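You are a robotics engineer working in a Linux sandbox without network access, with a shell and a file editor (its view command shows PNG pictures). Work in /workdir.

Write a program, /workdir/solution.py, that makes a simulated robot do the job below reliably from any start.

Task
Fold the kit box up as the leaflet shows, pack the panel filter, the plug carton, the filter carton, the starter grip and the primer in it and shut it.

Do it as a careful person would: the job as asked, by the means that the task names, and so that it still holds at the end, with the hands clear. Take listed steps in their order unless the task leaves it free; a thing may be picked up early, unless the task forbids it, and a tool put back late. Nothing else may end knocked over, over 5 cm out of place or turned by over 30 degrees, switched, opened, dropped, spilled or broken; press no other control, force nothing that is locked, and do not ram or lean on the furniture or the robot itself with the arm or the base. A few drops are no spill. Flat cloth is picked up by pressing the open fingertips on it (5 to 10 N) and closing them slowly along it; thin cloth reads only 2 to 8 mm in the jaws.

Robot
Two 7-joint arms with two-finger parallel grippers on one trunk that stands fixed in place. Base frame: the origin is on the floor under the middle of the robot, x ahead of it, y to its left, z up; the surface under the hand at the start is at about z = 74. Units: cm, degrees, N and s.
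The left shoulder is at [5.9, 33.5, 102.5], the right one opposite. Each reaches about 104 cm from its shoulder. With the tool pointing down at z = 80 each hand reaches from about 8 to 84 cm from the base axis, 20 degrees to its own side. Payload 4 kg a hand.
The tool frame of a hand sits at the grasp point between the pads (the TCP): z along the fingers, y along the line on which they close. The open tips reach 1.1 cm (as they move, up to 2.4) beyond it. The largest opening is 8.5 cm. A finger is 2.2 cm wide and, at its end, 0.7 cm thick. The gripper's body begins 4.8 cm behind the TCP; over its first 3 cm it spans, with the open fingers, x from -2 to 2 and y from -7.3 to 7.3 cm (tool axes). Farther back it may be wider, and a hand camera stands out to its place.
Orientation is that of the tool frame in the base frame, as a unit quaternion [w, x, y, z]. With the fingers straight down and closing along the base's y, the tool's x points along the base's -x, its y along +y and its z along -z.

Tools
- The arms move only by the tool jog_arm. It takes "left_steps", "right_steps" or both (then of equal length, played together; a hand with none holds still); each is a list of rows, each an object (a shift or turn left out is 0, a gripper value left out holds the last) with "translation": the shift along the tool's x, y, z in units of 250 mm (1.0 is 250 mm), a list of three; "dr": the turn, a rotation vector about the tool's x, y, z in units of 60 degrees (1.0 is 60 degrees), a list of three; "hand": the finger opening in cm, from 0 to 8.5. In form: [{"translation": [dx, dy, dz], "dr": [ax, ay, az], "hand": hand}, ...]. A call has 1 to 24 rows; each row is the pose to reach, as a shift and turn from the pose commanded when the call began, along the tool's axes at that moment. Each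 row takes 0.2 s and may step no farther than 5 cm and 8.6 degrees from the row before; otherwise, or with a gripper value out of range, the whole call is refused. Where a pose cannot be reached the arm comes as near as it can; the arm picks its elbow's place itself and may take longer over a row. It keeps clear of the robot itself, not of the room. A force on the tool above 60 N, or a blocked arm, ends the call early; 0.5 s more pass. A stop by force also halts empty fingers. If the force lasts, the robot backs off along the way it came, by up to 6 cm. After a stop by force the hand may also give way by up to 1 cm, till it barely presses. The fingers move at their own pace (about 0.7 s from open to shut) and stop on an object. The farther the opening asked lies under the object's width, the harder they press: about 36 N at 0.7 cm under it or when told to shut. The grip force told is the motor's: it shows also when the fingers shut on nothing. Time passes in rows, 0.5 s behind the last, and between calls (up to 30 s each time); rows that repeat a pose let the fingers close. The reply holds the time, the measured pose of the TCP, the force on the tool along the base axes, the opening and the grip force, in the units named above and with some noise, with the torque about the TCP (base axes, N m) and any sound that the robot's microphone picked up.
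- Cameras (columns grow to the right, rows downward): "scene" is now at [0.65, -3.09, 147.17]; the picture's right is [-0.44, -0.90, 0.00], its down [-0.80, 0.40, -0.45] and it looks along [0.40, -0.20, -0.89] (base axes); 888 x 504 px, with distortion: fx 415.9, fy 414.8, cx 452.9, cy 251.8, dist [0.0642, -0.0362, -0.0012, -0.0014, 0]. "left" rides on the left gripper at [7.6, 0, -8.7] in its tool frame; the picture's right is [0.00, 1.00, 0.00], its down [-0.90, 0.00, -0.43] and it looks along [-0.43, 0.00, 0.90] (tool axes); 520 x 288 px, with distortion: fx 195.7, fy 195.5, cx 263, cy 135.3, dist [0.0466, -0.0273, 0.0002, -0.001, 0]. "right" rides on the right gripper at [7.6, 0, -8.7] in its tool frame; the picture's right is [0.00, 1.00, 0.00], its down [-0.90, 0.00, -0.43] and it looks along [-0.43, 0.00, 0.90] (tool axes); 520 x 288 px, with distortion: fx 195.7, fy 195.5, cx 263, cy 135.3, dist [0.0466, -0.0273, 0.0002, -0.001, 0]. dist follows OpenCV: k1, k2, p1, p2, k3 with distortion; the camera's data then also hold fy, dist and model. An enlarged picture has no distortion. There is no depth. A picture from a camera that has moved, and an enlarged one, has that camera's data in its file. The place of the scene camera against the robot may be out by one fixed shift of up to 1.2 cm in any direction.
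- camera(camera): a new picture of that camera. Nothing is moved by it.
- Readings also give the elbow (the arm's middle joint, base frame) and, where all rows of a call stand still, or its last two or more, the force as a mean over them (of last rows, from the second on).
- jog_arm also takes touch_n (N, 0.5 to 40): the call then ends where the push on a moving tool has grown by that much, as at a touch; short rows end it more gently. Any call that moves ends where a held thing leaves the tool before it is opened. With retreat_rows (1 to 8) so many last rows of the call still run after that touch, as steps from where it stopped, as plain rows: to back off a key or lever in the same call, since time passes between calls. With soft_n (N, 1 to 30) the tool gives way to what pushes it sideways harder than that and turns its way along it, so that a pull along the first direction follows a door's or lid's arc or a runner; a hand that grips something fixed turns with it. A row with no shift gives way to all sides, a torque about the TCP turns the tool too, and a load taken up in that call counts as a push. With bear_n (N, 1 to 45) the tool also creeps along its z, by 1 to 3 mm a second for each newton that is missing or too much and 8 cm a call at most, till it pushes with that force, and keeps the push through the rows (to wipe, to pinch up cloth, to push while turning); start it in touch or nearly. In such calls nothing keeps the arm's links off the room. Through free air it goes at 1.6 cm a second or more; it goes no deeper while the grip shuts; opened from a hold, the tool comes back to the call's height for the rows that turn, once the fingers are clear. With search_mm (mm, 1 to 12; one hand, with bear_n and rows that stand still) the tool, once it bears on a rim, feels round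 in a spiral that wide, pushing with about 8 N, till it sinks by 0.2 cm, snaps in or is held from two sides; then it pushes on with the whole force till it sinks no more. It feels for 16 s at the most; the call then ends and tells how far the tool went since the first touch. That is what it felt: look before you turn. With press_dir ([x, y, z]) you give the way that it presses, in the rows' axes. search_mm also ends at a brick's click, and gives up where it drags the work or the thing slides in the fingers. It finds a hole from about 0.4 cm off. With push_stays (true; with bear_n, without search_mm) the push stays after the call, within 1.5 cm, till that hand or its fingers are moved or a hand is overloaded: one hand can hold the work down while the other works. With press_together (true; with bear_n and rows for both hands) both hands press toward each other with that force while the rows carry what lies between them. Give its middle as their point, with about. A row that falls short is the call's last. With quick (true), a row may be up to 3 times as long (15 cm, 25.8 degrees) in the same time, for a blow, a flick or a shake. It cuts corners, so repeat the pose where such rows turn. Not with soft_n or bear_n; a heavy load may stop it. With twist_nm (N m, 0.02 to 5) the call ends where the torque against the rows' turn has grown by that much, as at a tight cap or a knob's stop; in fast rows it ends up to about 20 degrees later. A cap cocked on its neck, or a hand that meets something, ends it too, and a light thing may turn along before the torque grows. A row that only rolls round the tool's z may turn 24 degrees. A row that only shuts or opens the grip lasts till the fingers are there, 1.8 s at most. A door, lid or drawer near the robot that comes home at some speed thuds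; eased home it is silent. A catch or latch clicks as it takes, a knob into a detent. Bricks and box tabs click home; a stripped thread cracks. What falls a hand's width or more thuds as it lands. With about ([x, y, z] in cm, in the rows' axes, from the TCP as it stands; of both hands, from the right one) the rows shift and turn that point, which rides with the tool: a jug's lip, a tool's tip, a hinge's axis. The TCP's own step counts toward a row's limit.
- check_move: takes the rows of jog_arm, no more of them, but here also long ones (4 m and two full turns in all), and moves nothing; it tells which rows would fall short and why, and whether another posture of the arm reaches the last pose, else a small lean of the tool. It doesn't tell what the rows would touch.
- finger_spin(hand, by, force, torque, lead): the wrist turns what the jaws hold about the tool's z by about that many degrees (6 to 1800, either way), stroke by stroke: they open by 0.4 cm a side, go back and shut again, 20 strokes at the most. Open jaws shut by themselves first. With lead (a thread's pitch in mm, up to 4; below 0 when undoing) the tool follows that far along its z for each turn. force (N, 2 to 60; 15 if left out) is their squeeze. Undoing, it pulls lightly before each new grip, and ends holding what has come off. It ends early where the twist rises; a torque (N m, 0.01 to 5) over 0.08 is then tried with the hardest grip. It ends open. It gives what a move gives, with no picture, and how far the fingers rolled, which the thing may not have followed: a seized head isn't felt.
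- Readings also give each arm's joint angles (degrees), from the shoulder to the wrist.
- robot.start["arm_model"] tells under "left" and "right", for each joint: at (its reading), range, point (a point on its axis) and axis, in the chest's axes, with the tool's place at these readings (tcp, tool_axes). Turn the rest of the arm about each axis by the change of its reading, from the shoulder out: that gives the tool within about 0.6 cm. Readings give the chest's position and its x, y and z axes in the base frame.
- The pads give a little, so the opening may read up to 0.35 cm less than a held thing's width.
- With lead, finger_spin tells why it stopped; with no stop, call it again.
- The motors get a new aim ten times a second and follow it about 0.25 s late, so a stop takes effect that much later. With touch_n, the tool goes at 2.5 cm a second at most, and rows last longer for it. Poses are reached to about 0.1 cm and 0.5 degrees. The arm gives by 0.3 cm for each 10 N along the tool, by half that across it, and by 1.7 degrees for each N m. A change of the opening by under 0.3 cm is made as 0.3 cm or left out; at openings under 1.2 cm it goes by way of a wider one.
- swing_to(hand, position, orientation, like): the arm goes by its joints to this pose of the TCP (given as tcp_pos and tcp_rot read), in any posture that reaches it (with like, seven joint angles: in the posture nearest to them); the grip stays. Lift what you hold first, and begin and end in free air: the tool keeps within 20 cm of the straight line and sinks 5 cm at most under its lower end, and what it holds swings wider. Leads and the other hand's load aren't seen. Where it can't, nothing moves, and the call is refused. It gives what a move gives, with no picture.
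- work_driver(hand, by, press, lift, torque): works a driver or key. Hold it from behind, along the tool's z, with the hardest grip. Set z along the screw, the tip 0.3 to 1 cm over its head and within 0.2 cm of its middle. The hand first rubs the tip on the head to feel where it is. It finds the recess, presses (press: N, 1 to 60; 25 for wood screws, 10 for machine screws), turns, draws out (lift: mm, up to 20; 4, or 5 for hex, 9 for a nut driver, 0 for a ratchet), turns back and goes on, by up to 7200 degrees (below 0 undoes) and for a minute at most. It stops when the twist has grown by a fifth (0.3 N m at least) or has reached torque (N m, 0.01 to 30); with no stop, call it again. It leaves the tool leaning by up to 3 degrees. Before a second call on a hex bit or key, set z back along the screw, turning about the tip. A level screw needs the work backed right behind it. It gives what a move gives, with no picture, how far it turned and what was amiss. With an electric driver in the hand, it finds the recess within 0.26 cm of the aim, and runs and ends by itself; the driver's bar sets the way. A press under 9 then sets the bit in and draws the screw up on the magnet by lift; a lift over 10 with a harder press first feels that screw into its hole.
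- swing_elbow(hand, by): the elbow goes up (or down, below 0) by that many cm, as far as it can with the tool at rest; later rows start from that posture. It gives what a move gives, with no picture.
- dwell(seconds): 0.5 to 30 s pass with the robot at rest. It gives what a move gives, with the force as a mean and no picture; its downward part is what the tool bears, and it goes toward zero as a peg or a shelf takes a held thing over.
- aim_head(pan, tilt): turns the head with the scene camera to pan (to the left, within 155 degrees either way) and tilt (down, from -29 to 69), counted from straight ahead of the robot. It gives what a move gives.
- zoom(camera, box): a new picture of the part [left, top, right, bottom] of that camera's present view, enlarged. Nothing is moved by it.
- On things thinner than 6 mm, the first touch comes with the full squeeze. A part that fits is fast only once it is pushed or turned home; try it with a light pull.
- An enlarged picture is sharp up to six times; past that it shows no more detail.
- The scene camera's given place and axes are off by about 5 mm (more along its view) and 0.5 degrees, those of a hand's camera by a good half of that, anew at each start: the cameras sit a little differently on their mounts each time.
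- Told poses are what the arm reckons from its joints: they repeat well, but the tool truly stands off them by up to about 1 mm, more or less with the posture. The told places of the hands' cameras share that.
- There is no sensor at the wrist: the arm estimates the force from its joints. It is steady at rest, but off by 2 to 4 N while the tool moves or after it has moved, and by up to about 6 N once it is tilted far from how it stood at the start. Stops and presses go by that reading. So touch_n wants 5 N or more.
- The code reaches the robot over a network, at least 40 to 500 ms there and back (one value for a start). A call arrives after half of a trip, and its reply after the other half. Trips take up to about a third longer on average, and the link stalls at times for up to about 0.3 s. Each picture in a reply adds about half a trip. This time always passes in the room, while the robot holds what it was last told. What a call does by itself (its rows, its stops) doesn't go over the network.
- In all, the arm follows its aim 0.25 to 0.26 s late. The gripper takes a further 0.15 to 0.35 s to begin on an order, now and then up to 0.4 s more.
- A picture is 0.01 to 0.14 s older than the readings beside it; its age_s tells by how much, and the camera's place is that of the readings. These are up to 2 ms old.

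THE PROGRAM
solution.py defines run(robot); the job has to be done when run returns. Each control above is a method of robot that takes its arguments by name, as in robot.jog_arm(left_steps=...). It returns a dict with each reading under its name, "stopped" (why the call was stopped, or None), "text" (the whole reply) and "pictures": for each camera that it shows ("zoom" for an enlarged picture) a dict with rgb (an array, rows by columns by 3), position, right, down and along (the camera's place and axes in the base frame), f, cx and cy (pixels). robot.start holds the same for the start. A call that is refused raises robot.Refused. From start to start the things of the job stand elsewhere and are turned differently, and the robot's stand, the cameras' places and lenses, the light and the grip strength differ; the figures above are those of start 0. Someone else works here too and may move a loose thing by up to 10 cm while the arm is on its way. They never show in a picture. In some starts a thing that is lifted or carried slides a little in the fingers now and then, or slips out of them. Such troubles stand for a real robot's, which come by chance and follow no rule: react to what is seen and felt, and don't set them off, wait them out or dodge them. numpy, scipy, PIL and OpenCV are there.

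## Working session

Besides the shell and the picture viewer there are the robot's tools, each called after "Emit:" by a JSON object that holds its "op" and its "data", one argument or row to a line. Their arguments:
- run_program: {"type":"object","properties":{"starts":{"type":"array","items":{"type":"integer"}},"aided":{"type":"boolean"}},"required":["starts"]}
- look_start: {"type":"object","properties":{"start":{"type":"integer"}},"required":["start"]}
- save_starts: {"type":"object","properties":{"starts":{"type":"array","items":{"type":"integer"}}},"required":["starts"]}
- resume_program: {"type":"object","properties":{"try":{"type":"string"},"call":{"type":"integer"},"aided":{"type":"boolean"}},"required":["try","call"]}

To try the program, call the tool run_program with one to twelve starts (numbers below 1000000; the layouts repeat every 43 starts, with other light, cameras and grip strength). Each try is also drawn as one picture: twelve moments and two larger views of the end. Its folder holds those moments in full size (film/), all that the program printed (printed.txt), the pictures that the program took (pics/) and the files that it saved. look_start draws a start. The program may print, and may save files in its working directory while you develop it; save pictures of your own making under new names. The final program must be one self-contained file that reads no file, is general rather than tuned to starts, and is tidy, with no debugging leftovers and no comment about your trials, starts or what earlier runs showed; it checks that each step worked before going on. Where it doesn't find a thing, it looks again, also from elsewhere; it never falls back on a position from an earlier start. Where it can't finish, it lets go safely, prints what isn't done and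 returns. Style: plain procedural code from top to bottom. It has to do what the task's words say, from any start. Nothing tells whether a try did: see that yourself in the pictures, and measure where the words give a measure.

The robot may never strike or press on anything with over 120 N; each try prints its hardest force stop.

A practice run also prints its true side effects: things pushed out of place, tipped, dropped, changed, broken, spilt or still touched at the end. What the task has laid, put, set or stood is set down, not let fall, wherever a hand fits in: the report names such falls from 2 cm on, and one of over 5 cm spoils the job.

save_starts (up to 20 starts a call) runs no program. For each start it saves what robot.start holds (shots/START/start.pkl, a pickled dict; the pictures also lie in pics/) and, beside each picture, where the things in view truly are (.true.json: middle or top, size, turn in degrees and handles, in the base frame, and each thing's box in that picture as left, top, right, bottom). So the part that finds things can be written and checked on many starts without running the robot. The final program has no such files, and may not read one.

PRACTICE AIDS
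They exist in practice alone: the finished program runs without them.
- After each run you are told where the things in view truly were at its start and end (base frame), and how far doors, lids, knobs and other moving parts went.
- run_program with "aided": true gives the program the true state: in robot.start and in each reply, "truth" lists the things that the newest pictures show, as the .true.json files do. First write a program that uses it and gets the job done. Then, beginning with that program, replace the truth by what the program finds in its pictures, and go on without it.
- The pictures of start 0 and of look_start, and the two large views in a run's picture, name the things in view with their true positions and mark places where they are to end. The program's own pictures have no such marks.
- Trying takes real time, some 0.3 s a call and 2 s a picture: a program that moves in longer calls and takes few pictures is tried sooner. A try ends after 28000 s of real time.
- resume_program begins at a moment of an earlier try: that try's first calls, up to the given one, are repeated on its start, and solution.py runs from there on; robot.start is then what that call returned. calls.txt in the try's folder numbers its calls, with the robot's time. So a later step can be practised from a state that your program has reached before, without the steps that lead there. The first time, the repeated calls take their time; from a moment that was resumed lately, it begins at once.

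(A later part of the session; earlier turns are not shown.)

```bash
cd /workdir && sed -n 1,330p dev/f6_job.py
```

```text
# ---------------------------------------------------------------- making room for the work

def find_blank():
    """Turn the head until the scene camera shows the flat blank. Gives the picture."""
    for pan in (0, 25, -25):
        note(known['robot'].aim_head(pan=pan, tilt=55))
        picture = look('scene')
        known['pan'], known['box'] = pan, search_box(picture, {}, np.arange(-180, 180, 4))
        if fit_box(picture, known['box'], {})[1] > 0.4:
            return picture
    raise RuntimeError('the blank is not found')


def survey():
    """Find the blank, the parts, the leaflet and the table's edge, and true the cameras up on the blank."""
    move_both({hand: [(frame([40, -38 * SIDE[hand], TABLE + 30], known['aims'][hand][:3, :3]), 8.5)] for hand in SIDE})
    for hand in SIDE:
        unwind(hand)
    overview = find_blank()
    known['scene size'] = overview['light'].shape[::-1]
    known['leaflet'] = find_leaflet(overview)
    pictures = [look_closer(box_points(4))]
    x, y = np.clip(known['box'][:2], [44, -3], [53, 12])
    for side in (20, 190):
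        views = {hand: [frame([x - nearer, y - 15 * SIDE[hand], TABLE + 23], headed(hand, side))
                        for nearer in (0, 3, 6)] for hand in SIDE}
        move_both({hand: flight(hand, off_leaflet(views[hand]), 23) for hand in SIDE}, step=4.5, hold=2)
        pictures += [look(hand) for hand in SIDE]
    calibrate(pictures, known['box'])
    overview = prepared(overview, 'scene')
    known['leaflet'], known['edge'] = find_leaflet(overview), find_table_edge(overview)
    look_for_parts(PARTS)


def choose_place(stage, bother):
    """The best place for the box in a stage of the work; its present one unless another is worth the bother.

    Also gives the parts that are in the way, and the spots of the table that the box and the fingers will need.
    """
    here = known['box']
    grid = np.zeros((400, 400), np.uint8)
    frames = panel_frames((0, 0, 0), known['folds'])
    shapes = [carry(frames[name], at_height(panel[3], 0))[:, :2] for name, panel in PANELS.items()]
    shapes += [np.array([(s * x0, y0), (s * x1, y0), (s * x1, y1), (s * x0, y1)])
               for x0, x1, y0, y1 in stage['spots'] for s in (-1, 1)]
    for shape in shapes:
        cv2.fillPoly(grid, [np.round(shape * 4 + 200).astype(np.int32)], 1)
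    room = cv2.distanceTransform(1 - grid, cv2.DIST_L2, 5) / 4
    loose = [name for name in known['parts'] if name not in known['packed']]
    points = [part_points(name)[::3] for name in loose]
    owners = np.repeat(loose, [len(p) for p in points])
    points = np.vstack(points + [np.zeros((0, 3))])
    leaflet = cKDTree(known['leaflet'])
    balls = np.array([(s * x, y, z, r) for x, y, z, r in stage['balls'] for s in (-1, 1)])

    def in_the_way(place):
        near = np.zeros(len(points), bool)
        for t in (0.25, 0.5, 0.75, 1):
            local = carry(np.linalg.inv(on_table(between(here, place, t))), points)[:, :2]
            columns, rows = np.clip(np.round(local * 4 + 200), 0, 399).astype(int).T
            near |= room[rows, columns] < (0.6 if t == 1 else 0.3)
        return sorted(set(owners[near]))

    def drawbacks(place):
        pose = on_table(place)
        strained = min(max(wrist_strain(hand, carry(pose, [SIDE[hand] * x, y, z]))
                           for hand, wrists in zip(hands, stage['wrists']) for x, y, z in wrists)
                       for hands in OTHER.items())
        y, from_edge, from_robot = stage['front']
        too_near = max(known['edge'] + from_edge - carry(pose, [(-9.7, y, 0), (9.7, y, 0)])[:, 0].min(),
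                       from_robot - carry(pose, [0, y, 0])[0])
        on_leaflet = (balls[:, 3] - leaflet.query(carry(pose, balls[:, :3]))[0]).max()
        return (5 * strained + 5 * max(0, too_near) + 3 * max(0, on_leaflet)
                + 0.6 * max(0, abs(place[2] + 90) - 10) + 0.5 * max(0, abs(place[1] - 5) - 9)
                + 0.1 * np.linalg.norm((place - here) * [1, 1, 0.3]) + bother * (place is not here))

    places = [here, *np.array(list(product(range(40, 57), range(-8, 19, 2), range(-105, -74, 5))), float)]
    ranked = sorted(((drawbacks(place), place) for place in places), key=lambda pair: pair[0])[:400]
    place = min(ranked, key=lambda pair: pair[0] + 4 * len(in_the_way(pair[1])))[1]
    needed = at_height(np.argwhere(grid[::4, ::4])[:, ::-1] - 50.0, 0)
    swept = np.vstack([carry(on_table(between(here, place, t)), needed)[:, :2] for t in (0, 0.5, 1)])
    return place, in_the_way(place), swept


def far_hand():
    """The hand on the side that is away from the leaflet."""
    return 'left' if known['leaflet'][:, 1].mean() <= 0 else 'right'


def slide_box(goal):
    """Pinch a standing wall and slide the box along the table by it."""
    hand = far_hand()
    if known['folds'].get('front wall') == 90:
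        free = pinched = (0, -6.85)
        axes, shut = lean(camera=(SIDE[hand], 0, 0)), 0.7
    else:
        free, pinched = (10.1 * SIDE[hand], 0), (9.55 * SIDE[hand], 0)
        axes, shut = lean(), 0

    def at(z):
        return tip([*free, z], axes, 3.5)

    travel(hand, at(9.6), 3.5)
    locate_box()
    move(hand, [at(9.6), at(6.2)])
    lower(hand, at(2.8))
    grip(hand, shut, hold=2)
    start, known['box'] = known['box'], goal
    move(hand, [tip([*pinched, 2.8], axes, 3.5, between(start, goal, t)) for t in (0.25, 0.5, 0.75, 1)],
         step=1, turn=3, hold=1)
    grip(hand, 3.5)
    move(hand, [at(7)])
    park(hand)
    locate_box()


def make_room(stage):
    """Bring the box to where the arms can do this stage, after setting aside the parts that are in the way."""
    bother = 1000 if stage == 'first side' else 1.5
    for _ in range(9):
        look_for_parts([name for name in PARTS if name not in known['packed']])
        locate_box()
        place, in_the_way, taken = choose_place(STAGES[stage], bother)
        if in_the_way:
            set_aside(in_the_way[0], taken)
        elif place is known['box']:
            return
        else:
            slide_box(place)
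            bother *= 1.7
    raise RuntimeError('the box does not get to a place with room to work')


# ---------------------------------------------------------------- folding

def pin_down(hand, y, against=(0, 0)):
    """Pin the card to the table with closed fingers, leaning aside and braced against a push from one side."""
    s = SIDE[hand]
    point = np.array([2.5 * s, y, 0.88])
    leans = [rot([0, 0, 1], -s * swing) @ lean(-32 * s, 0, (s, 0, 0)) for swing in (0, 15, 30, 45)]
    axes = on_table(known['box'])[:3, :3].T @ off_leaflet([tip(point + [0, 0, 5], axes) for axes in leans])[:3, :3]
    travel(hand, tip(point + [0, 0, 9], axes), 0)
    locate_box()
    move(hand, [tip(point + [0, 0, z], axes) for z in (9, 0.6)], hold=2)
    idle, push = force(hand), np.zeros(3)
    for share in (0.5, 1, 1):
        point += (push - share * np.array([-4 * against[0], -4 * against[1], 24])) / 14
        move(hand, [tip(point, axes)], step=0.6, hold=2)
        push = force(hand) - idle
    known['holding'].add(hand)
    if push[2] < 15:
        raise RuntimeError('the %s hand does not bear on the card' % hand)
    move(hand, [tip(point, axes)], hold=2, bear_n=float(idle[2] + 24), press_dir=(-axes[2]).tolist(), push_stays=True)


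def look_from_side(hand, y):
    """A picture of the box from a hand beside it, level with this Y."""
    s = SIDE[hand]
    travel(hand, tip([17 * s, y, 14], lean(-20 * s, 0, (s, 0, 0)), 8.5), 8.5, hold=3)
    picture = look(hand)
    park(hand)
    return picture


def bend(hand, name, along, length, top, push):
    """Fold a panel up to the angle top with the back of a finger, from where it stands, and let it spring back.

    A flat panel is first raised by friction on its edge, which may hook under the fingertip; so it is
    then taken anew with its edge higher up on the finger.
    """
    _, point, direction, _ = PANELS[name]
    outward = np.array([-direction[1], direction[0], 0.0])
    origin = np.array([*point, 0.0]) + along * np.abs([*direction, 0])
    axes = lean(camera=(0, 1, 0) if outward[0] else (SIDE[hand], 0, 0))
    now, last = known['folds'].get(name, 0), top if top < 95 else 60

    def at(out, up):
        return tip(origin + outward * (out + 0.65) + [0, 0, up], axes)

    def along_edge(first, last, below):
        return [at(length * cos(a) - (push if a <= 40 else 1.0), max(length * sin(a) - below(a), -0.15))
                for a in (*range(0, 71, 10), top) if first <= a <= last]

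    out, up = length * cos(now) + (0.55 if now < 8 else 1.0), max(length * sin(now) - 1, -0.15)
    travel(hand, at(out, 7), 0)
    move(hand, [at(out, up + 3.2)])
    lower(hand, at(out, up + 1.1))
    move(hand, [at(out, up + 1.1)], hold=1)
    origin -= np.clip(fingertip(hand) - (origin + outward * (out + 0.65) + [0, 0, up + 1.1]), -0.3, 0.3)
    move(hand, [at(out, up)], step=0.6, hold=2)
    if now < 8:
        idle = force(hand) @ outward
        move(hand, along_edge(0, 40, lambda a: 0.15), step=0.4, hold=2)
        if force(hand) @ outward - idle < 2:
            move(hand, [at(length + 1, 4), at(length + 1, 7)])
            return
        move(hand, along_edge(50, last, lambda a: np.interp(a, [40, 80], [0.15, 0.4])), step=0.5, hold=2)
        now = known['folds'][name] = 0.6 * (last - 18)
        if top > last:
            move(hand, [at(0.5 * length + 1, 0.9 * length), at(length + 0.8, 2.5),
                        at(length + 0.8, length * sin(now) - 1)], step=1)
    radius = 0.78 * length
    over = [at(radius * cos(a) + 0.15 * sin(a), 0.15 + radius * sin(a) - 0.15 * cos(a))
            for a in (*range(90, top, 15), top) if top > last]
    if now < 32 or over:
        onward = [at(0.1 * length, 0.8 * length), *over] if over else []
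        move(hand, along_edge(now - 5, last, lambda a: 1.0) + onward, step=0.5, hold=2)
    away = 1.5 if over else 2.8
    move(hand, over[::-1] + [at(1.5, 0.85 * length), at(away, 0.85 * length), at(away, 7)], step=1.2)
    known['folds'][name] = 0.6 * (min(top, 160) - 13)


def fold_up(hand, name, along, length, top, least):
    """Fold a panel over until it stays at the least angle by itself."""
    locate_box()
    for attempt in range(4):
        if known['folds'].get(name, 0) < least:
            bend(hand, name, along, length, top, 1.0 + 0.15 * attempt + 0.2 * (length < 4.5))
            if name.endswith('side') and known['folds'].get(name, 0) > 60:
                known['folds'].update({f'{hand} {end} ear': -28 for end in ('front', 'back')})
            from_above = look(hand)
            park(hand)
            fold_angle([locate_box(), from_above], name, 0, 110)
    if known['folds'][name] < least:
        raise RuntimeError('the %s does not stay up' % name)


def fold_sides():
    """Fold the sides up. The first one serves as a handle to bring the box to a good place for the rest."""
    for hand, stage in ((far_hand(), 'first side'), (OTHER[far_hand()], 'walls')):
        if known['folds'].get(hand + ' side', 0) < 72:
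            make_room(stage)
            pin_down(OTHER[hand], 0, against=(SIDE[hand], 0))
            fold_up(hand, hand + ' side', 0, 4.9, 168, 72)
            park(OTHER[hand])


def sweep_ear(hand, end):
    """Push an ear round the side's end, then open the fingers astride the side and sweep the ear flat against it.

    The fingertips lead and stay low: a push higher up would draw the side inward and jam the ear on the floor.
    """
    s, e = SIDE[hand], 1 if end == 'back' else -1

    def at(out, beyond, tilt, z=0.9):
        return tip([s * (9.65 + out), e * (6.82 + beyond), z], lean(-s * tilt))

    def astride(beyond, z=0.8):
        return tip([s * 9.35, e * (6.82 + beyond), z], lean(0, -8 * e), 3), 3

    def behind_ear(angle):
        gap = 1.25 * abs(cos(angle)) + 1.1 * abs(sin(angle)) + 0.15
        return at(0.2 - 3.9 * sin(angle) + gap * cos(angle), 3.9 * cos(angle) + gap * sin(angle),
                  np.interp(angle, [30, 90], [22, 0]))

    travel(hand, at(3.6, 0.3, 22, 8), 0)
    move(hand, [at(3.6, 0.3, 22)])
    move(hand, [behind_ear(angle) for angle in range(-30, 61, 15)], step=1)
    move(hand, [astride(3.3)], step=0.7, hold=3)
    move(hand, [astride(-3.2)], step=1, hold=1)
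    move(hand, [astride(3.3), astride(3.6, 8)], step=1.5)
    known['folds'][f'{hand} {end} ear'] = 82


def fold_ears():
    make_room('walls')
    for hand in ('left', 'right'):
        pin_down(OTHER[hand], 0)
        for attempt in range(4):
            picture = locate_box()
            for end in ('front', 'back'):
                fold_angle([picture], f'{hand} {end} ear', -45, 110)
            undone = [end for end in ('front', 'back') if known['folds'][f'{hand} {end} ear'] < 68]
            if not undone:
                break
            if attempt == 3:
                raise RuntimeError('the %s ears do not stay in' % hand)
            for end in undone:
                sweep_ear(hand, end)
            park(hand)
        park(OTHER[hand])


def lift_front_wall(hand):
    """Pinch the standing inner wall and raise the front wall by it, so that a finger will get under it."""
    def at(angle, width):
        fold = np.array([-7.17 - 4.92 * cos(angle) - 0.64 * cos(angle + 3),
                         0.15 + 4.92 * sin(angle) + 0.64 * sin(angle + 3)])
        y, z = fold + 2.2 * np.array([sin(angle / 2), cos(angle / 2)])
        return tip([0, y, z], lean(0, -angle / 2, (SIDE[hand], 0, 0))), width

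    start = at(0, 0)[0]
    travel(hand, raised(start, 6), 4.5)
    move(hand, [start])
    grip(hand, 0)
    if opening(hand) < 0.15:
        raise RuntimeError('the inner wall is not between the fingers')
    move(hand, [at(angle, 0) for angle in range(5, 56, 10)], step=0.6, hold=1)
    move(hand, [at(angle, 0) for angle in range(45, 24, -10)], step=0.8)
    grip(hand, 4.5, hold=0)
    move(hand, [known['aims'][hand] @ frame([0, 0, -6])])
    known['folds']['front wall'] = 25
    park(hand)
    if fold_angle([locate_box()], 'front wall', 0, 80) < 14:
        raise RuntimeError('the front wall does not stay off the table')


def roll_front_wall(hand):
    """Stand the front wall up with one finger, roll the inner wall over the ears with the other, and pinch the two."""
    def at(y, z, tilt, width=8.5):
        axes = lean(0, tilt, (SIDE[hand], 0, 0))
        return tip(np.array([0, y, z]) + axes[:, 1] * np.sign(axes[1, 1]) * max(width, 1.1) / 2, axes, width), width

    travel(hand, at(-14, 7, 30)[0], 8.5, hold=2)
    move(hand, [at(-13.5, 1, 30)], hold=1)
    move(hand, [at(-11.6, 1, 30), at(-10.9, 2, 32), at(-10.1, 2.9, 34), at(-9.1, 3.8, 36), at(-7.1, 4.5, 38)],
         step=0.5, hold=1)
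    move(hand, [at(-7.1, 4.5, 38, width) for width in np.linspace(8.5, 3.5, 13)], hold=3)
    move(hand, [at(-7.4, 3.9, 30, 3.5), at(-7.4, 3, 18, 3.5)], step=0.4, turn=4, hold=1)
    move(hand, [at(-7.4, 2.6, 4, 3.5)], step=0.4, turn=4, hold=1)
    move(hand, [at(-7.35, 2.3, 0, width) for width in (3.1, 2.7, 2.3, 1.9)], step=0.4, hold=3)
    move(hand, [at(-7.35, 1.9, 0, 1.5), at(-7.35, 1.4, 0, 0.2)], step=0.3, hold=12)
    if not 0.6 < opening(hand) < 2.3:
        raise RuntimeError('the inner wall is not rolled in')


def press_tabs_home(hand):
    """Press on the inner edge of the wall that the other hand pinches, harder by steps, until both tabs have clicked.
```

```bash
cd /workdir && sed -n 330,600p dev/f6_job.py
```

```text
    """Press on the inner edge of the wall that the other hand pinches, harder by steps, until both tabs have clicked.

    A finger that slides off the edge is set farther out the next time, and one that presses in vain farther in.
    """
    s = SIDE[hand]
    axes = lean(-32 * s, -10, (s, 0, 0))
    move(hand, [tip(point, axes) for point in ([2.5 * s, 3, 3], [3 * s, 2, 9], [6 * s, -6.5, 8.5])], hold=2)
    known['holding'].discard(hand)
    known['aims'][hand] = measured(hand)
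    y = fingertip(OTHER[hand])[1] + 0.28
    for _ in range(3):
        move(hand, [tip([6 * s, y, 6.8], axes)], hold=2)
        idle = force(hand)
        for z in (5.6, 4.9, 4.4, 4, 3.7, 3.4, 3.2):
            move(hand, [tip([6 * s, y, z], axes)], step=0.3, hold=3)
            slid_off = fingertip(hand)[2] < 5.4
            if known['clicks'] >= 2 or slid_off or np.linalg.norm(force(hand) - idle) > 43:
                break
        move(hand, [tip([6 * s, y, 6.8], axes)], step=0.6)
        if known['clicks'] >= 2:
            return
        y += -0.3 if slid_off else 0.2
    raise RuntimeError('the tabs have not clicked home')


def measure_front(hand):
    """Look from the side how the front wall and the inner wall stand."""
    pictures = [locate_box(), look_from_side(hand, -11)]
    stands = [{'front wall': wall, 'wall top': top, 'inner wall': inner} for inner in range(0, 121, 8)
              for wall, top in [(wall, 0) for wall in range(0, 65, 8)] + [(wall, 25) for wall in range(30, 71, 8)]]
    fit_folds(pictures, 'inner wall', stands)
    fold_angle([locate_box(), pictures[1]], 'front wall', 0, 80)


def fold_front_wall():
    """Crease the inner wall, stand the front wall up, roll the one over the ears and click its tabs in."""
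    hand = 'left' if carry(on_table(known['box']), [0, -26, 0])[1] > 0 else 'right'
    if known['clicks'] < 2:
        if 'front wall' in known['folds']:
            measure_front(hand)
        make_room('walls')
        pin_down(OTHER[hand], 3, against=(0, -1))
        if known['folds'].get('front wall', 0) < 14:
            known['folds']['front wall'] = 0
            fold_up(hand, 'inner wall', 0, 4.72, 162, 62)
            lift_front_wall(hand)
        roll_front_wall(hand)
        press_tabs_home(OTHER[hand])
    known['folds'].update({'front wall': 90, 'wall top': 80, 'inner wall': 100, 'left side': 89, 'right side': 89,
                           'left front ear': 90, 'right front ear': 90})
    grip(hand, 3.5)
    park(*SIDE)


def on_tray(x, angle, out, up):
    """A point that lies out from the back wall's crease and up from the floor of the tray tipped by this angle."""
    return np.array([x, 7.15 - out * cos(angle) + up * sin(angle), 0.15 + out * sin(angle) + up * cos(angle)])


def tip_tray(hand):
    """Fold the back wall: with the lid pinned down, crank the tray up over that crease and let it spring back."""
    def at(angle, out):
        return tip(on_tray(2 * SIDE[hand], angle, out, 1.6) - [0, 0.65, 0], lean(camera=(SIDE[hand], 0, 0)))

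    now = known['folds'].get('back wall', 0)
    travel(hand, raised(at(now, 16.5), 6), 0)
    move(hand, [raised(at(now, 16.5), 2)])
    lower(hand, at(now, 16.5))
    move(hand, [at(angle, 13.85) for angle in np.linspace(now, 91, 16)], step=0.8, hold=2)
    move(hand, [at(angle, 14) for angle in range(85, 39, -9)] + [at(38, 17)], step=1.2)
    known['folds'].update({'back wall': 36, 'tipped': True})


def lower_tray(hand):
    """Press the tipped tray down flat, which raises the lid."""
    def at(angle):
        return tip(on_tray(3 * SIDE[hand], angle, 14, 5.1), lean())

    start = known['folds']['back wall'] + 6
    travel(hand, raised(at(start), 4), 0)
    move(hand, [at(angle) for angle in np.linspace(start, 0, 9)], step=1, hold=2)
    move(hand, [raised(at(0), 5)])
    known['folds']['tipped'] = False
    park(hand)


def fold_back_wall():
    if not known['folds'].get('tipped'):
        make_room('lid')
    holder = flap_hand()
    pin_down(holder, 20, against=(0, -1))
    for _ in range(3):
        tip_tray(OTHER[holder])
        park(OTHER[holder])
        if fold_angle([locate_box()], 'back wall', 0, 70) >= 28:
            return
    raise RuntimeError('the back wall does not stay folded')


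def fold_wings_and_flap():
    """Crease the lid's wings and flap while the lid still lies flat on the table."""
    last = flap_hand()
    for hand, name, along, top, least in ((OTHER[last], OTHER[last] + ' wing', 20, 175, 86),
                                          (last, last + ' wing', 20, 175, 86),
                                          (last, 'flap', 1.5 * SIDE[last], 86, 32)):
        if known['folds'].get(name, 0) < least:
            if OTHER[hand] not in known['holding']:
                pin_down(OTHER[hand], 20, against=(SIDE[hand], 0))
            if hand in known['holding']:
                park(hand)
            fold_up(hand, name, along, 4.13, top, least)
    park(OTHER[last])


def set_tray_down():
    locate_box()
    lower_tray(OTHER[flap_hand()])
    if fold_angle([locate_box()], 'back wall', 0, 70) < 20:
        raise RuntimeError('the tray does not stay down')
    make_room('shutting')


# ---------------------------------------------------------------- shutting

def on_lid(wall, lid, out):
    """(Y, Z) on the lid's outer face, this far out from its crease, at these angles of the back wall and the lid."""
    return (np.array([7.15, 0.15]) + 4.9 * np.array([cos(wall), sin(wall)])
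            + out * np.array([cos(wall + lid), sin(wall + lid)]) + 0.15 * np.array([sin(wall + lid), -cos(wall + lid)]))


def on_flap(lid, flap):
    """(Y, Z) on the flap's outer face, a little beyond its middle, with the back wall upright."""
    slope = 90 + lid + flap
    crease_line = on_lid(90, lid, 13.26) - 0.15 * np.array([sin(90 + lid), -cos(90 + lid)])
    return crease_line + 2.3 * np.array([cos(slope), sin(slope)]) + 0.15 * np.array([sin(slope), -cos(slope)])


def measure_lid(hand):
    """Look from the side how the back wall, the lid and the flap stand. Tells whether the lid is shut."""
    from_side = look_from_side(hand, 0)
    stands = [{'back wall': wall, 'lid': lid} for wall in range(20, 91, 5) for lid in range(0, 97, 6)]
    lid = fit_folds([from_side, look_closer(box_points(14))], 'lid', stands)
    wall = known['folds']['back wall']
    from_above = locate_box()
    stands = [{'back wall': min(90, wall + i), 'lid': lid + k} for i in range(-6, 13, 3) for k in range(-12, 19, 3)]
    if fit_folds([from_side], 'lid', stands) + known['folds']['back wall'] >= 174:
        return True
    fold_angle([from_side, from_above], 'flap', 0, 100)
    return False


def shut_lid():
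    """One hand swings the lid over while the other steadies the tray; they tuck the flap in and press the lid home."""
    pusher = flap_hand()
    tucker, s = OTHER[pusher], SIDE[pusher]
    park(*SIDE)
    locate_box()

    def pushing(point, x=0.0):
        return tip([x * s, point[0] + 1.1, point[1]], lean(-25 * s))

    def swinging(angle):
        if angle <= 90:
            return pushing(on_lid(angle, 0, 13.26) - [0, 2])
        return pushing(on_lid(90, angle - 90, np.interp(angle, [115, 145], [11, 8.5])) + [0, 0.25])

    def tucking(lid, flap, dy=0.0, dz=0.0):
        y, z = on_flap(lid, flap)
        return tip([-4 * s, y - 1.1 + dy, z + 0.15 + dz], lean(15 * s))

    def bracing(y, z):
        return tip([0, y, z], lean(), 7), 7

    steady_tray(tucker)
    first = min(known['folds']['back wall'] + known['folds'].get('lid', 0), 140) - 6
    if first < 95:
        _, back, top = carry(np.linalg.inv(on_table(known['box'])), box_points()).max(0) + 2
        travel(pusher, pushing([min(back, 20), top], 18), 0)
        move(pusher, [pushing([back, top], 6), pushing([back, on_lid(first, 0, 13.26)[1] - 1.5]), swinging(first)])
    else:
        travel(pusher, swinging(first - 5), 0)
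    angles = [*np.arange(first, 90, 6), 90, *range(95, 141, 5), 146]
    move(pusher, [swinging(angle) for angle in angles if angle >= first], step=1.2, hold=2)
    known['folds'].update({'back wall': 90, 'lid': 56, 'left back ear': 90, 'right back ear': 90})
    move(tucker, [raised(known['aims'][tucker], 1.6)], step=0.5)
    move(tucker, [tip([-13 * s, -9, 11], lean(30 * s, 0, (-s, 0, 0)))])
    move(pusher, [swinging(150)], step=1, hold=2)
    known['folds']['lid'] = 58
    locate_box()
    travel(tucker, tip([-14 * s, -9, 16], lean(15 * s)), height=15)
    move(tucker, [tucking(60, 46, dz=3)])
    move(tucker, [tucking(60, 46), tucking(62, 52)], step=0.6, hold=1)
    move(pusher, [raised(known['aims'][pusher], 5), bracing(9.5, 14), bracing(9.5, 2.5)])
    move(pusher, [bracing(8.4, 2.5)], step=0.5, hold=1)
    for lid, flap in ((63, 75), (64, 90), (66, 102), (66, 115), (70, 114), (74, 112), (78, 110)):
        move(tucker, [tucking(lid, flap)], step=0.4, hold=2)
    move(tucker, [tucking(78, 110, dz=-1.1)], step=0.4, hold=2)
    move(pusher, [bracing(9.5, 2.5), bracing(9.5, 9), (pushing([4.9, 11], 3), 0),
                  pushing(on_lid(90, 78, 7.5) + [0, 2.25], 3)])
    move(pusher, [pushing(on_lid(90, 79, 7.5) + [0, 0.15], 3)], step=0.4, hold=1)
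    move(tucker, [tucking(78, 110, dz=0.1), tucking(78, 110, -2.2, 0.2)], step=0.4, hold=1)
    move(pusher, [pushing(on_lid(90, 90, 7.5) - [0, 0.15], 3)], step=0.4, hold=3)
    move(pusher, [raised(known['aims'][pusher], 2.5)], step=0.4)
    known['folds'].update({'lid': 90, 'flap': 90, 'left wing': 90, 'right wing': 90})
    park(*SIDE)
    if not measure_lid(tucker):
        raise RuntimeError('the lid does not stay shut')


# ---------------------------------------------------------------- the job

def let_go():
    """Set down what is carried, ease off whatever is pressed or pinched, and take both hands clear."""
    if known['carried']:
        hand, name, held = known['carried']
        if squeeze(hand) > 1.5:
            put(hand, name, held, free_place(name, np.append(measured(hand)[:2, 3], 0), np.zeros((0, 2))))
        else:
            known['lost'][name] = measured(hand)[:3, 3]
        known['carried'] = None
    for hand in SIDE:
        if opening(hand) > 0.15 and (opening(hand) < 3.2 or squeeze(hand) > 1.5):
            grip(hand, min(8.5, opening(hand) + 2))
    for hand in sorted(SIDE, key=lambda hand: hand in known['holding']):
        try:
            stow(hand)
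        except RuntimeError:
            note(known['robot'].swing_elbow(hand=hand, by=20))
            known['aims'][hand] = measured(hand)
            move(hand, [known['aims'][hand] @ frame([0, 0, -3])])
            stow(hand)


STEPS = [('find the blank and the parts', survey), ('fold the sides up', fold_sides), ('fold the ears in', fold_ears),
         ('roll the front wall in', fold_front_wall), ('fold the back wall', fold_back_wall),
         ('fold the wings and the flap', fold_wings_and_flap), ('set the tray down', set_tray_down),
         *((f'pack the {name}', partial(pack, name)) for name in SLOTS), ('shut the lid', shut_lid)]


def begin(robot):
    known.clear()
    known.update(robot=robot, reading=robot.start, clicks=0, holding=set(), carried=None,
                 mounts={camera: np.zeros(6) for camera in ('scene', *SIDE)}, greys={}, views={},
                 folds={}, parts={}, packed=[], lost={}, bumps=[], leaflet=np.array([[200.0, 0, TABLE]]))
    known['aims'] = {hand: measured(hand) for hand in SIDE}


def work_through(steps):
    """Do the steps in their order. After any trouble the hands let go and the step begins anew, five times at most."""
    for number, (what, step) in enumerate(steps):
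        for _ in range(5):
            try:
                step()
                break
            except Exception as trouble:
                print(f'Trouble on the way to {what}: {trouble}.')
                try:
                    let_go()
                except Exception as trouble:
                    print(f'Trouble letting go: {trouble}.')
        else:
            print('Not done: ' + '; '.join(what for what, _ in steps[number:]) + '.')
            return
    print('The kit box is folded, packed and shut.')


def run(robot):
    begin(robot)
    work_through(STEPS)
```

```bash
cd /workdir && cat mk; cat sm; cat lg; ls dev; tail -60 runs/080_start103/log.txt; sed -n 430,470p runs/080_start103/joints.txt
```

```text
#!/usr/bin/env python3
# ./mk final | ./mk [from=RUN_START:CALL:STEP] [stop=N] [tries=N] [with=dev/x.py]
import sys,pickle,glob,base64,py_compile
o=dict(a.split('=') if '=' in a else (a,1) for a in sys.argv[1:])
s=''.join(open(f).read() for f in sorted(glob.glob('/workdir/dev/f[0-9]_*.py')))
if 'final' not in o:
    d=open('/workdir/dev/dbg.py').read()
    if 'from' in o:
        r,n,k=o['from'].split(':'); st=pickle.load(open(glob.glob(f'/workdir/runs/{r}/**/states.pkl',recursive=True)[0],'rb'))
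        kn=pickle.loads(st['snaps'][int(n)]); kn['leaflet']=st['leaflet']
        d=d.replace('RESUME = None',f"RESUME={{'n':{n},'step':{k},'known':pickle.loads(base64.b64decode({base64.b64encode(pickle.dumps(kn))!r}))}}")
    if 'stop' in o: d=d.replace('STOP = None',f"STOP = {o['stop']}")
    if 'tries' in o: d=d.replace('TRIES = 4',f"TRIES = {o['tries']}")
    s+=d+(open(o['with']).read() if 'with' in o else '')
open('/workdir/solution.py','w').write(s); py_compile.compile('/workdir/solution.py',doraise=True)
#!/bin/bash
# short digest of runs: troubles, placements, odd stops
for d in /workdir/runs/$1*; do echo "## $(basename $d)"; grep -E "PRINT|PLACE|TXT|False|missed" $d/log.txt | grep -v "heard: click, click\|force on the tool changed" | cut -c1-170 | sed 's/\.0\b//g; s/; the commanded pose.*//'; done
#!/bin/bash
# ./lg RUN [all]: show a run's log
f=$(ls -d /workdir/runs/$1*|head -1)/log.txt
if [ "$2" = all ]; then cut -c1-230 $f | sed 's/\.0\b//g'; elif [ -n "$2" ]; then awk -v a=$2 -v b=${3:-9999} '$1>=a && $1<=b' $f | cut -c1-230 | sed 's/\.0\b//g'; else grep -v '   \. ' $f | cut -c1-230| sed 's/\.0\b//g'; fi
c1.py
c2.py
c3.py
c4.py
c5.py
dbg.py
e1.py
e2.py
e3.py
f1_head.py
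f2_vis.py
f3_parts.py
f4_move.py
f5_pack.py
f6_job.py
geo.py
lib0.py
model.py
mont.py
off.py
rect.py
tray.py
446   TXT right hand out of reach, approached as far as the arm can: row 2 (row 2: joint 4 at its end (1 is at the shoulder); short by 1.1 cm and 2.0 degrees)
446    . stow/park r[9.9, -5.9, 10.7] F[-2.0, 2.0, 2.0] w0.0/30
447   TXT right hand out of reach, approached as far as the arm can: row 1
448   TXT right hand out of reach, approached as far as the arm can: row 1 (row 1: joint 4 at its end (1 is at the shoulder); short by 2.1 cm and 0.0 degrees)
448    . work_through/let_go r[10.3, -6.0, 11.5] F[-2.0, 4.0, 1.0] w0.0/31
448 PRINT Trouble letting go: a pose is out of reach.
448 === STEP 12 shut the lid t=869
449    . shut_lid/park l[-24.0, -5.9, 17.0] F[1.0, -1.0, -1.0] w8.51/0 r[24.0, -6.1, 15.6] F[0.0, 3.0, -0.0] w0.0/30
450 LOC [43.9, 8.3, -100.2] err[-0.1, 0.1, 0.1] yaw-0.2 | ls=88 rs=88 lbe=84 rbe=84 wt=74 lw=90 rw=90 iw=105 fw=90
451   TXT right hand out of reach, approached as far as the arm can: row 11 (row 11: joint 4 at its end (1 is at the shoulder); short by 0.7 cm and 2.0 degrees)
451    . steady_tray/travel r[7.1, -6.9, 10.2] F[-0.0, 4.0, 2.0] w0.0/30
451 PRINT Trouble on the way to shut the lid: a pose is out of reach.
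452    . stow/park l[-43.6, -10.9, 20.0] F[1.0, -1.0, -1.0] w8.51/0
453   TXT right hand out of reach, approached as far as the arm can: row 2 (row 2: joint 4 at its end (1 is at the shoulder); short by 1.1 cm and 2.0 degrees)
453    . stow/park r[9.9, -6.0, 10.7] F[-2.0, 4.0, -0.0] w0.0/31
454   TXT right hand out of reach, approached as far as the arm can: row 1
455   TXT right hand out of reach, approached as far as the arm can: row 1 (row 1: joint 4 at its end (1 is at the shoulder); short by 2.1 cm and 0.0 degrees)
455    . work_through/let_go r[10.3, -6.1, 11.5] F[-2.0, 3.0, 1.0] w0.0/30
455 PRINT Trouble letting go: a pose is out of reach.
455 === STEP 12 shut the lid t=882
456    . shut_lid/park l[-23.9, -5.9, 17.0] F[1.0, -1.0, 0.0] w8.51/0 r[24.1, -6.0, 15.6] F[1.0, 3.0, 0.0] w0.0/31
457 LOC [43.9, 8.2, -100.2] err[-0.1, 0.0, 0.1] yaw-0.2 | rs=88 ls=88 rbe=84 lbe=84 wt=74 lw=90 rw=90 iw=105 fw=90
458   TXT right hand out of reach, approached as far as the arm can: row 11 (row 11: joint 4 at its end (1 is at the shoulder); short by 0.6 cm and 2.0 degrees)
458    . steady_tray/travel r[7.0, -6.9, 10.3] F[-1.0, 4.0, 2.0] w0.0/31
458 PRINT Trouble on the way to shut the lid: a pose is out of reach.
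459    . stow/park l[-43.6, -10.9, 19.9] F[-1.0, -1.0, 0.0] w8.51/0
460   TXT right hand out of reach, approached as far as the arm can: row 2 (row 2: joint 4 at its end (1 is at the shoulder); short by 1.1 cm and 2.0 degrees)
460    . stow/park r[9.7, -5.9, 10.7] F[-1.0, 4.0, 1.0] w0.0/30
461   TXT right hand out of reach, approached as far as the arm can: row 1
462   TXT right hand out of reach, approached as far as the arm can: row 1 (row 1: joint 4 at its end (1 is at the shoulder); short by 2.1 cm and 0.0 degrees)
462    . work_through/let_go r[10.1, -6.1, 11.4] F[-2.0, 3.0, 1.0] w0.0/31
462 PRINT Trouble letting go: a pose is out of reach.
462 === STEP 12 shut the lid t=896
463    . shut_lid/park l[-24.0, -6.0, 17.0] F[1.0, -0.0, -2.0] w8.51/0 r[24.1, -6.0, 15.7] F[-1.0, 2.0, 0.0] w0.0/30
464 LOC [43.9, 8.3, -100.2] err[-0.1, 0.1, 0.1] yaw-0.2 | ls=88 rs=88 lbe=84 rbe=84 wt=74 lw=90 rw=90 iw=105 fw=90
465   TXT right hand out of reach, approached as far as the arm can: row 11 (row 11: joint 4 at its end (1 is at the shoulder); short by 0.7 cm and 2.0 degrees)
465    . steady_tray/travel r[7.1, -6.9, 10.2] F[-1.0, 3.0, 1.0] w0.0/31
465 PRINT Trouble on the way to shut the lid: a pose is out of reach.
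466    . stow/park l[-43.6, -10.9, 20.0] F[2.0, -2.0, -1.0] w8.51/0
467   TXT right hand out of reach, approached as far as the arm can: row 2 (row 2: joint 4 at its end (1 is at the shoulder); short by 1.1 cm and 2.0 degrees)
467    . stow/park r[9.9, -5.9, 10.7] F[-1.0, 4.0, 1.0] w0.0/31
468   TXT right hand out of reach, approached as far as the arm can: row 1
469   TXT right hand out of reach, approached as far as the arm can: row 1 (row 1: joint 4 at its end (1 is at the shoulder); short by 2.1 cm and 0.0 degrees)
469    . work_through/let_go r[10.3, -6.0, 11.5] F[-2.0, 3.0, 1.0] w0.0/30
469 PRINT Trouble letting go: a pose is out of reach.
469 === STEP 12 shut the lid t=910
470    . shut_lid/park l[-24.0, -5.9, 17.1] F[2.0, -2.0, -1.0] w8.51/0 r[24.0, -6.0, 15.5] F[1.0, 2.0, -1.0] w0.0/30
471 LOC [43.9, 8.2, -100.2] err[-0.1, 0.0, 0.1] yaw-0.2 | rs=88 ls=88 rbe=84 lbe=84 wt=74 lw=90 rw=90 iw=105 fw=90
472   TXT right hand out of reach, approached as far as the arm can: row 11 (row 11: joint 4 at its end (1 is at the shoulder); short by 0.7 cm and 2.0 degrees)
472    . steady_tray/travel r[7.1, -6.9, 10.3] F[-0.0, 4.0, 2.0] w0.0/30
472 PRINT Trouble on the way to shut the lid: a pose is out of reach.
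473    . stow/park l[-43.6, -10.9, 20.0] F[1.0, 0.0, -0.0] w8.51/0
474   TXT right hand out of reach, approached as far as the arm can: row 2 (row 2: joint 4 at its end (1 is at the shoulder); short by 1.1 cm and 2.0 degrees)
474    . stow/park r[9.8, -5.9, 10.8] F[-2.0, 4.0, 1.0] w0.0/30
475   TXT right hand out of reach, approached as far as the arm can: row 1
476   TXT right hand out of reach, approached as far as the arm can: row 1 (row 1: joint 4 at its end (1 is at the shoulder); short by 2.1 cm and 0.0 degrees)
476    . work_through/let_go r[10.3, -6.1, 11.6] F[-1.0, 4.0, 1.0] w0.0/30
476 PRINT Trouble letting go: a pose is out of reach.
476 PRINT Not done: shut the lid.
476 PRINT end t=924
```

```bash
cd /workdir && cat dev/dbg.py; cat runs/080_start103/joints.txt | awk '$1>=425 && $1<=450'; ./lg 080_start103 176 200
```

```text
# ================= development harness (not part of the final program)
import pickle, copy, time, base64, sys
RESUME = None
STOP = None
TRIES = 4
DBG = {'n': 0, 'snaps': {}, 'truth': {}, 'fresh': {}, 'k': 0, 'log': open('log.txt', 'w'), 'jlog': open('joints.txt', 'w')}
def dlog(*a): print(DBG['n'], *a, file=DBG['log'], flush=True)
def r1(v, d=1): return np.round(np.asarray(v, float), d).tolist()
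def short(n): return ''.join(w[0] for w in n.split())
def snap(): return copy.deepcopy({k: v for k, v in known.items() if k not in ('robot', 'reading')})
class Proxy:
    def __init__(s, robot): s.r = robot; s.start = robot.start; s.Refused = robot.Refused
    def __getattr__(s, k):
        def f(**kw):
            DBG['snaps'][DBG['n']] = pickle.dumps({a: b for a, b in snap().items() if a != 'leaflet'}); DBG['n'] += 1
            r = getattr(s.r, k)(**kw)
            if r.get('pictures'):
                DBG['fresh'] = {t['name']: t for t in r.get('truth') or []}; DBG['truth'].update(DBG['fresh'])
            ex = [l for l in r['text'].split('\n') if l.startswith(('stopped', 'heard')) or 'out of reach' in l]
            if ex: dlog('  TXT', ' / '.join(ex)[:260])
            if k == 'swing_to' or k == 'jog_arm' and 'box' not in known: print(DBG['n'], k, *[f"{h[0]} {r1(r[h + '_tcp_pos'], 0)} j{r1(r[h + '_joint angles'], 0)} e{r1(r[h + '_elbow'], 0)}" for h in SIDE], file=DBG['jlog'], flush=True)
            if k == 'jog_arm' and 'box' in known:
                known['reading'] = r; st = [f.name for f in __import__('traceback').extract_stack()]
                who = [x for x in st if x not in ('f', 'move', 'move_both', 'w', '<module>')][-2:]
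                print(DBG['n'], '/'.join(who), *[f"{h[0]} {r1(r[h + '_tcp_pos'], 0)} h{heading(h, measured(h)[:3, :3]):.0f} j{r1(r[h + '_joint angles'], 0)} e{r1(r[h + '_elbow'], 0)}" for h in SIDE if h + '_steps' in kw], file=DBG['jlog'], flush=True)
                dlog('   .', '/'.join(who), *[f"{h[0]}{r1(fingertip(h))} F{r1(force(h), 0)} w{r[h + '_grip_width']}/{r[h + '_finger_force']:.0f}" for h in SIDE if h + '_steps' in kw or h in known['holding'] or 'press_tabs_home' in who])
            return r
        return f
def tfolds(): return {n[8:].replace('left lid wing', 'left wing').replace('right lid wing', 'right wing').replace('lid flap', 'flap'): t['now'] for n, t in DBG['fresh'].items() if 'now' in t}
def keep(tag, picture, **more):
    DBG['k'] += 1; name = f"v{DBG['n']:03d}_{DBG['k']}_{tag}"
    raw = {k: v for k, v in picture.items() if k not in ('rgb', 'warmth', 'green', 'light', 'card', 'hidden')}
    pickle.dump(dict(picture=raw, png=cv2.imencode('.png', picture['rgb'])[1], known={a: b for a, b in snap().items() if a != 'leaflet'},
                     reading={k: v for k, v in known['reading'].items() if k.startswith(('left_', 'right_'))}, truth=DBG['fresh'], **more), open(name + '.pkl', 'wb'))
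def wrap(name, after):
    g = globals()[name]
    def w(*a, **k):
        r = g(*a, **k); after(r, *a, **k); return r
    globals()[name] = w
def _loc(pic):
    b = DBG['fresh'].get('kit box'); o = f"LOC {r1(known['box'])}"
    if b:
        c = carry(panel_frames(known['box'], known['folds'])['floor'], [0, 0, .15])
        o += f" err{r1(c - b['centre'])} yaw{known['box'][2] - b['yaw']:.1f} | " + ' '.join(f"{short(n)}={a:.0f}" for n, a in tfolds().items() if abs(a) > 1.5)
    dlog(o)
wrap('locate_box', _loc)
wrap('fit_box', lambda r, p, place, folds: (keep('fit', p, place=place), dlog(f'   fit {r[1]:.2f}') if r[1] < 0.8 else 0))
DBG['each'] = []
wrap('fold_scores', lambda r, p, n, angles: (DBG['each'].append(f"{p['camera']}:{list(angles[r.argmax()].values())}"), keep('ang', p, name=n, angles=angles)))
wrap('fit_folds', lambda r, ps, n, c: (dlog(f"ANG {n} {r} true {tfolds().get(n)}", *DBG['each']), DBG['each'].clear()))
def _part(r, p, n, z=0):
    t = DBG['fresh'].get(n)
    if DBG.get('lastpic') != DBG['n']: DBG['lastpic'] = DBG['n']; keep('parts', p)
    if r is None:
        if t and p['camera'] == 'scene': dlog('PART', n, 'missed in scene')
        elif t and np.linalg.norm(np.array(t['centre'][:2]) - measured(p['camera'])[:2, 3]) < 6: dlog('PART', n, 'missed under hand')
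    elif t:
        e = np.linalg.norm(r[:2] - t['centre'][:2]); a = 0 if n == 'primer' else (r[2] - t['yaw'] + 90) % 180 - 90
        if e > 0.25 or abs(a) > 2.5: dlog(f"PART {n} {p['camera']} err {e:.2f} {a:.1f} tilt {t['tilt']}")
wrap('find_part', _part)
wrap("choose_place", lambda r, st, b: dlog('PLACE', r1(known['box']), '->', r1(r[0]), [str(x) for x in r[1]], 'edge', known['edge']))
wrap('way_out', lambda r, n: dlog('DRAG', n, r1(in_box(known['parts'][n])), '->', r1(in_box(known['parts'][n] + r))))
wrap('plan_grasp', lambda r, n, lengthwise=False: dlog('GRASP', n, r and (r[0], r1(r[1][:3, 3]), round(heading(r[0], r[1][:3, :3])), r1(r[1][:3, 2], 2), r[2], r[3])))
wrap('in_hand', lambda r, h, n, held: dlog('HELD', n, r, *(lambda t: [r1(carry(np.linalg.inv(measured(h)), t['centre']) - carry(held, [0, 0, PARTS[n][2] / 2])), t['tilt']] if t else [])(DBG['fresh'].get(n))))
wrap('well_packed', lambda r, n: dlog('PACKED', n, r, r1(in_box(known['parts'][n]))))
wrap('calibrate', lambda r, p, pl: dlog('CAL', {c: r1(v, 2) for c, v in known['mounts'].items()}))
_print = print
def print(*a, **k):
    if 'file' not in k: _print(DBG['n'], *a); dlog('PRINT', *a)
    else: _print(*a, **k)
def run(robot):
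    p = Proxy(robot); begin(p); first = 0
    def step_of(i, what, step):
        def s():
            DBG['tries'] = DBG.get('tries', {}); DBG['tries'][i] = DBG['tries'].get(i, 0) + 1
            if DBG['tries'][i] > TRIES: raise SystemExit
            dlog('=== STEP', i, what, f"t={known['reading'].get('t', 0):.0f}"); known['step'] = i; step()
        return what, s
    try:
        if RESUME:
            if 'left_tcp_pos' not in robot.start: known['reading'] = robot.dwell(seconds=0.5); DBG['n'] += 1
            known.update(RESUME['known']); known['holding'] = set(known['holding']); DBG['n'] += RESUME['n']; first = RESUME['step']
        if 'custom' in globals(): custom()
        else: work_through([step_of(i, *s) for i, s in enumerate(STEPS)][first:STOP])
    except SystemExit: print('stopped by harness')
    finally:
        DBG['snaps'][DBG['n']] = pickle.dumps({a: b for a, b in snap().items() if a != 'leaflet'})
        pickle.dump({'snaps': DBG['snaps'], 'leaflet': known['leaflet']}, open('states.pkl', 'wb')); print(f"end t={known['reading'].get('t', 0):.0f}")
426 pick/travel l [58.0, 32.0, 85.0] h178 j[-9.0, 41.0, -17.0, 87.0, 14.0, 54.0, -10.0] e[33.0, 38.0, 134.0]
428 pick/travel l [58.0, 32.0, 85.0] h177 j[-9.0, 41.0, -17.0, 88.0, 14.0, 53.0, -10.0] e[33.0, 38.0, 134.0]
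429 pack/pick l [58.0, 32.0, 82.0] h177 j[-9.0, 44.0, -18.0, 89.0, 16.0, 50.0, -11.0] e[35.0, 38.0, 133.0]
430 pack/pick l [58.0, 32.0, 77.0] h177 j[-8.0, 48.0, -16.0, 91.0, 17.0, 43.0, -12.0] e[37.0, 38.0, 131.0]
431 pick/grip l [58.0, 32.0, 77.0] h177 j[-8.0, 48.0, -16.0, 91.0, 17.0, 43.0, -12.0] e[37.0, 38.0, 131.0]
432 pack/pick l [58.0, 32.0, 80.0] h177 j[-9.0, 46.0, -17.0, 90.0, 16.0, 47.0, -11.0] e[36.0, 38.0, 132.0]
435 put/carry_to l [49.0, 12.0, 83.0] h170 j[13.0, 38.0, -19.0, 98.0, 16.0, 46.0, -29.0] e[32.0, 28.0, 135.0]
436 pack/put l [49.0, 13.0, 80.0] h170 j[14.0, 41.0, -18.0, 99.0, 17.0, 42.0, -30.0] e[33.0, 27.0, 134.0]
437 pack/put l [49.0, 13.0, 77.0] h170 j[15.0, 44.0, -16.0, 100.0, 18.0, 38.0, -31.0] e[34.0, 26.0, 133.0]
438 put/grip l [49.0, 13.0, 77.0] h170 j[15.0, 44.0, -16.0, 100.0, 18.0, 38.0, -31.0] e[34.0, 26.0, 133.0]
439 pack/put l [49.0, 12.0, 88.0] h170 j[13.0, 34.0, -20.0, 95.0, 13.0, 54.0, -27.0] e[29.0, 28.0, 138.0]
441 pack/park l [42.0, 33.0, 92.0] h170 j[-16.0, 18.0, -20.0, 112.0, 7.0, 51.0, 3.0] e[18.0, 37.0, 143.0]
442 shut_lid/park l [42.0, 33.0, 92.0] h170 j[-15.0, 18.0, -19.0, 112.0, 8.0, 52.0, 2.0] e[18.0, 37.0, 143.0] r [34.0, -14.0, 92.0] h190 j[55.0, 14.0, 26.0, 118.0, -8.0, 50.0, -34.0] e[12.0, -25.0, 143.0]
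444 steady_tray/travel r [35.0, 1.0, 86.0] h267 j[-4.0, 71.0, -85.0, 145.0, -50.0, -73.0, -61.0] e[45.0, -37.0, 117.0]
445 stow/park l [41.0, 53.0, 95.0] h170 j[-41.0, 20.0, -15.0, 102.0, 6.0, 59.0, 34.0] e[16.0, 43.0, 142.0]
446 stow/park r [35.0, -2.0, 86.0] h262 j[-11.0, 65.0, -85.0, 145.0, -54.0, -63.0, -54.0] e[43.0, -41.0, 121.0]
448 work_through/let_go r [35.0, -2.0, 87.0] h262 j[-12.0, 61.0, -85.0, 145.0, -56.0, -59.0, -54.0] e[42.0, -42.0, 123.0]
449 shut_lid/park l [42.0, 33.0, 92.0] h170 j[-16.0, 18.0, -20.0, 112.0, 8.0, 51.0, 2.0] e[18.0, 37.0, 143.0] r [34.0, -14.0, 92.0] h250 j[-20.0, 49.0, -93.0, 116.0, -128.0, -75.0, 17.0] e[35.0, -45.0, 130.0]
176    . fold_front_wall/press_tabs_home l[-0, -6.6, 2.5] F[-3, -8, 23] w0.93/38 r[6, -6.4, 6.8] F[-2, 2, 1] w0/34
177    . fold_front_wall/press_tabs_home l[-0, -6.6, 2.5] F[-2, -8, 23] w0.93/38 r[6, -6.3, 6] F[-1, 2, 9] w0/32
178    . fold_front_wall/press_tabs_home l[-0, -6.6, 2.5] F[-3, -7, 22] w0.93/38 r[6, -6.3, 6] F[2, 0, 21] w0/32
179    . fold_front_wall/press_tabs_home l[-0, -6.6, 2.5] F[-3, -7, 20] w0.93/38 r[5.9, -6.3, 6] F[6, -1, 32] w0/32
180    . fold_front_wall/press_tabs_home l[-0, -6.6, 2.5] F[-3, -6, 20] w0.93/38 r[6, -6.3, 5.9] F[6, -2, 39] w0/31
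181    . fold_front_wall/press_tabs_home l[-0, -6.6, 2.5] F[-3, -6, 20] w0.93/38 r[5.9, -6.2, 5.9] F[7, -2, 44] w0/32
182    . fold_front_wall/press_tabs_home l[-0, -6.6, 2.5] F[-2, -7, 20] w0.93/38 r[6, -6.3, 6.7] F[-1, 2, 0] w0/34
183    . fold_front_wall/press_tabs_home l[-0, -6.6, 2.5] F[-3, -7, 21] w0.93/38 r[6, -6.1, 6.7] F[-1, 2, 1] w0/34
184    . fold_front_wall/press_tabs_home l[-0, -6.5, 2.5] F[-2, -7, 20] w0.93/38 r[6, -6.1, 6] F[1, 2, 9] w0/34
185    . fold_front_wall/press_tabs_home l[-0, -6.5, 2.5] F[-3, -6, 20] w0.93/38 r[6, -6.1, 5.9] F[4, 0, 22] w0/34
186    . fold_front_wall/press_tabs_home l[-0, -6.5, 2.5] F[-3, -6, 20] w0.93/38 r[6, -6.1, 5.9] F[7, -1, 32] w0/34
187    . fold_front_wall/press_tabs_home l[-0, -6.5, 2.5] F[-3, -6, 20] w0.93/39 r[5.9, -6.1, 5.9] F[9, -2, 39] w0/34
188   TXT stopped in row 4 (right hand): the force on the tool passed its limit at 64 N (the readings are from after the stop); the commanded pose is now the measured one
188    . fold_front_wall/press_tabs_home l[-0.1, -6.5, 2.5] F[-1, -2, -1] w0.93/38 r[5.9, -5.3, 5.2] F[-3, 3, 1] w0/34
188 PRINT Trouble on the way to roll the front wall in: stopped in row 4 (right hand): the force on the tool passed its limit at 64 N (the readings are from after the stop); the commanded pose is now the measured one.
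189    . let_go/grip l[-0, -6.5, 2.6] F[0, -1, 1] w2.92/0
190    . stow/park l[-40, -20.2, 18.7] F[1, -0, -2] w2.92/0
191    . stow/park r[63.9, 1, 18.6] F[-0, 1, 0] w0/34
191 === STEP 3 roll the front wall in t=380
192    fit 0.69
192 LOC [52.6, 9.8, -105.6] err[-0.1, 0.1, -0] yaw0.4 | lfe=82 ls=82 wt=37 iw=74
193    . look_from_side/travel l[-17, -10.9, 13.9] F[1, 1, -0] w8.51/0
195    . look_from_side/park l[-24.1, -6, 17] F[1, -1, -1] w8.51/0
195 ANG inner wall 80 true 74.1 scene:[54, 25, 72] left:[54, 25, 80]
196 LOC [52.6, 9.8, -105.6] err[-0.1, 0.1, -0] yaw0.4 | ls=82 lfe=82 lbe=80 iw=74 wt=37 fw=52 rfe=82
196 ANG front wall 52 true 51.7 scene:[52] left:[54]
197    . stow/park l[-38.5, -22.9, 20] F[1, 1, -0] w8.51/0 r[63.6, 5.7, 18.6] F[0, 2, 0] w0/34
199 LOC [52.6, 9.8, -105.6] err[-0.1, 0.1, -0] yaw0.4 | lfe=82 ls=82 wt=37 iw=74
199 PLACE [52.6, 9.8, -105.6] -> [53, 10, -100] [] edge 28.25
200    . slide_box/travel l[-10, -0, 9.6] F[1, -1, 1] w3.48/0
```

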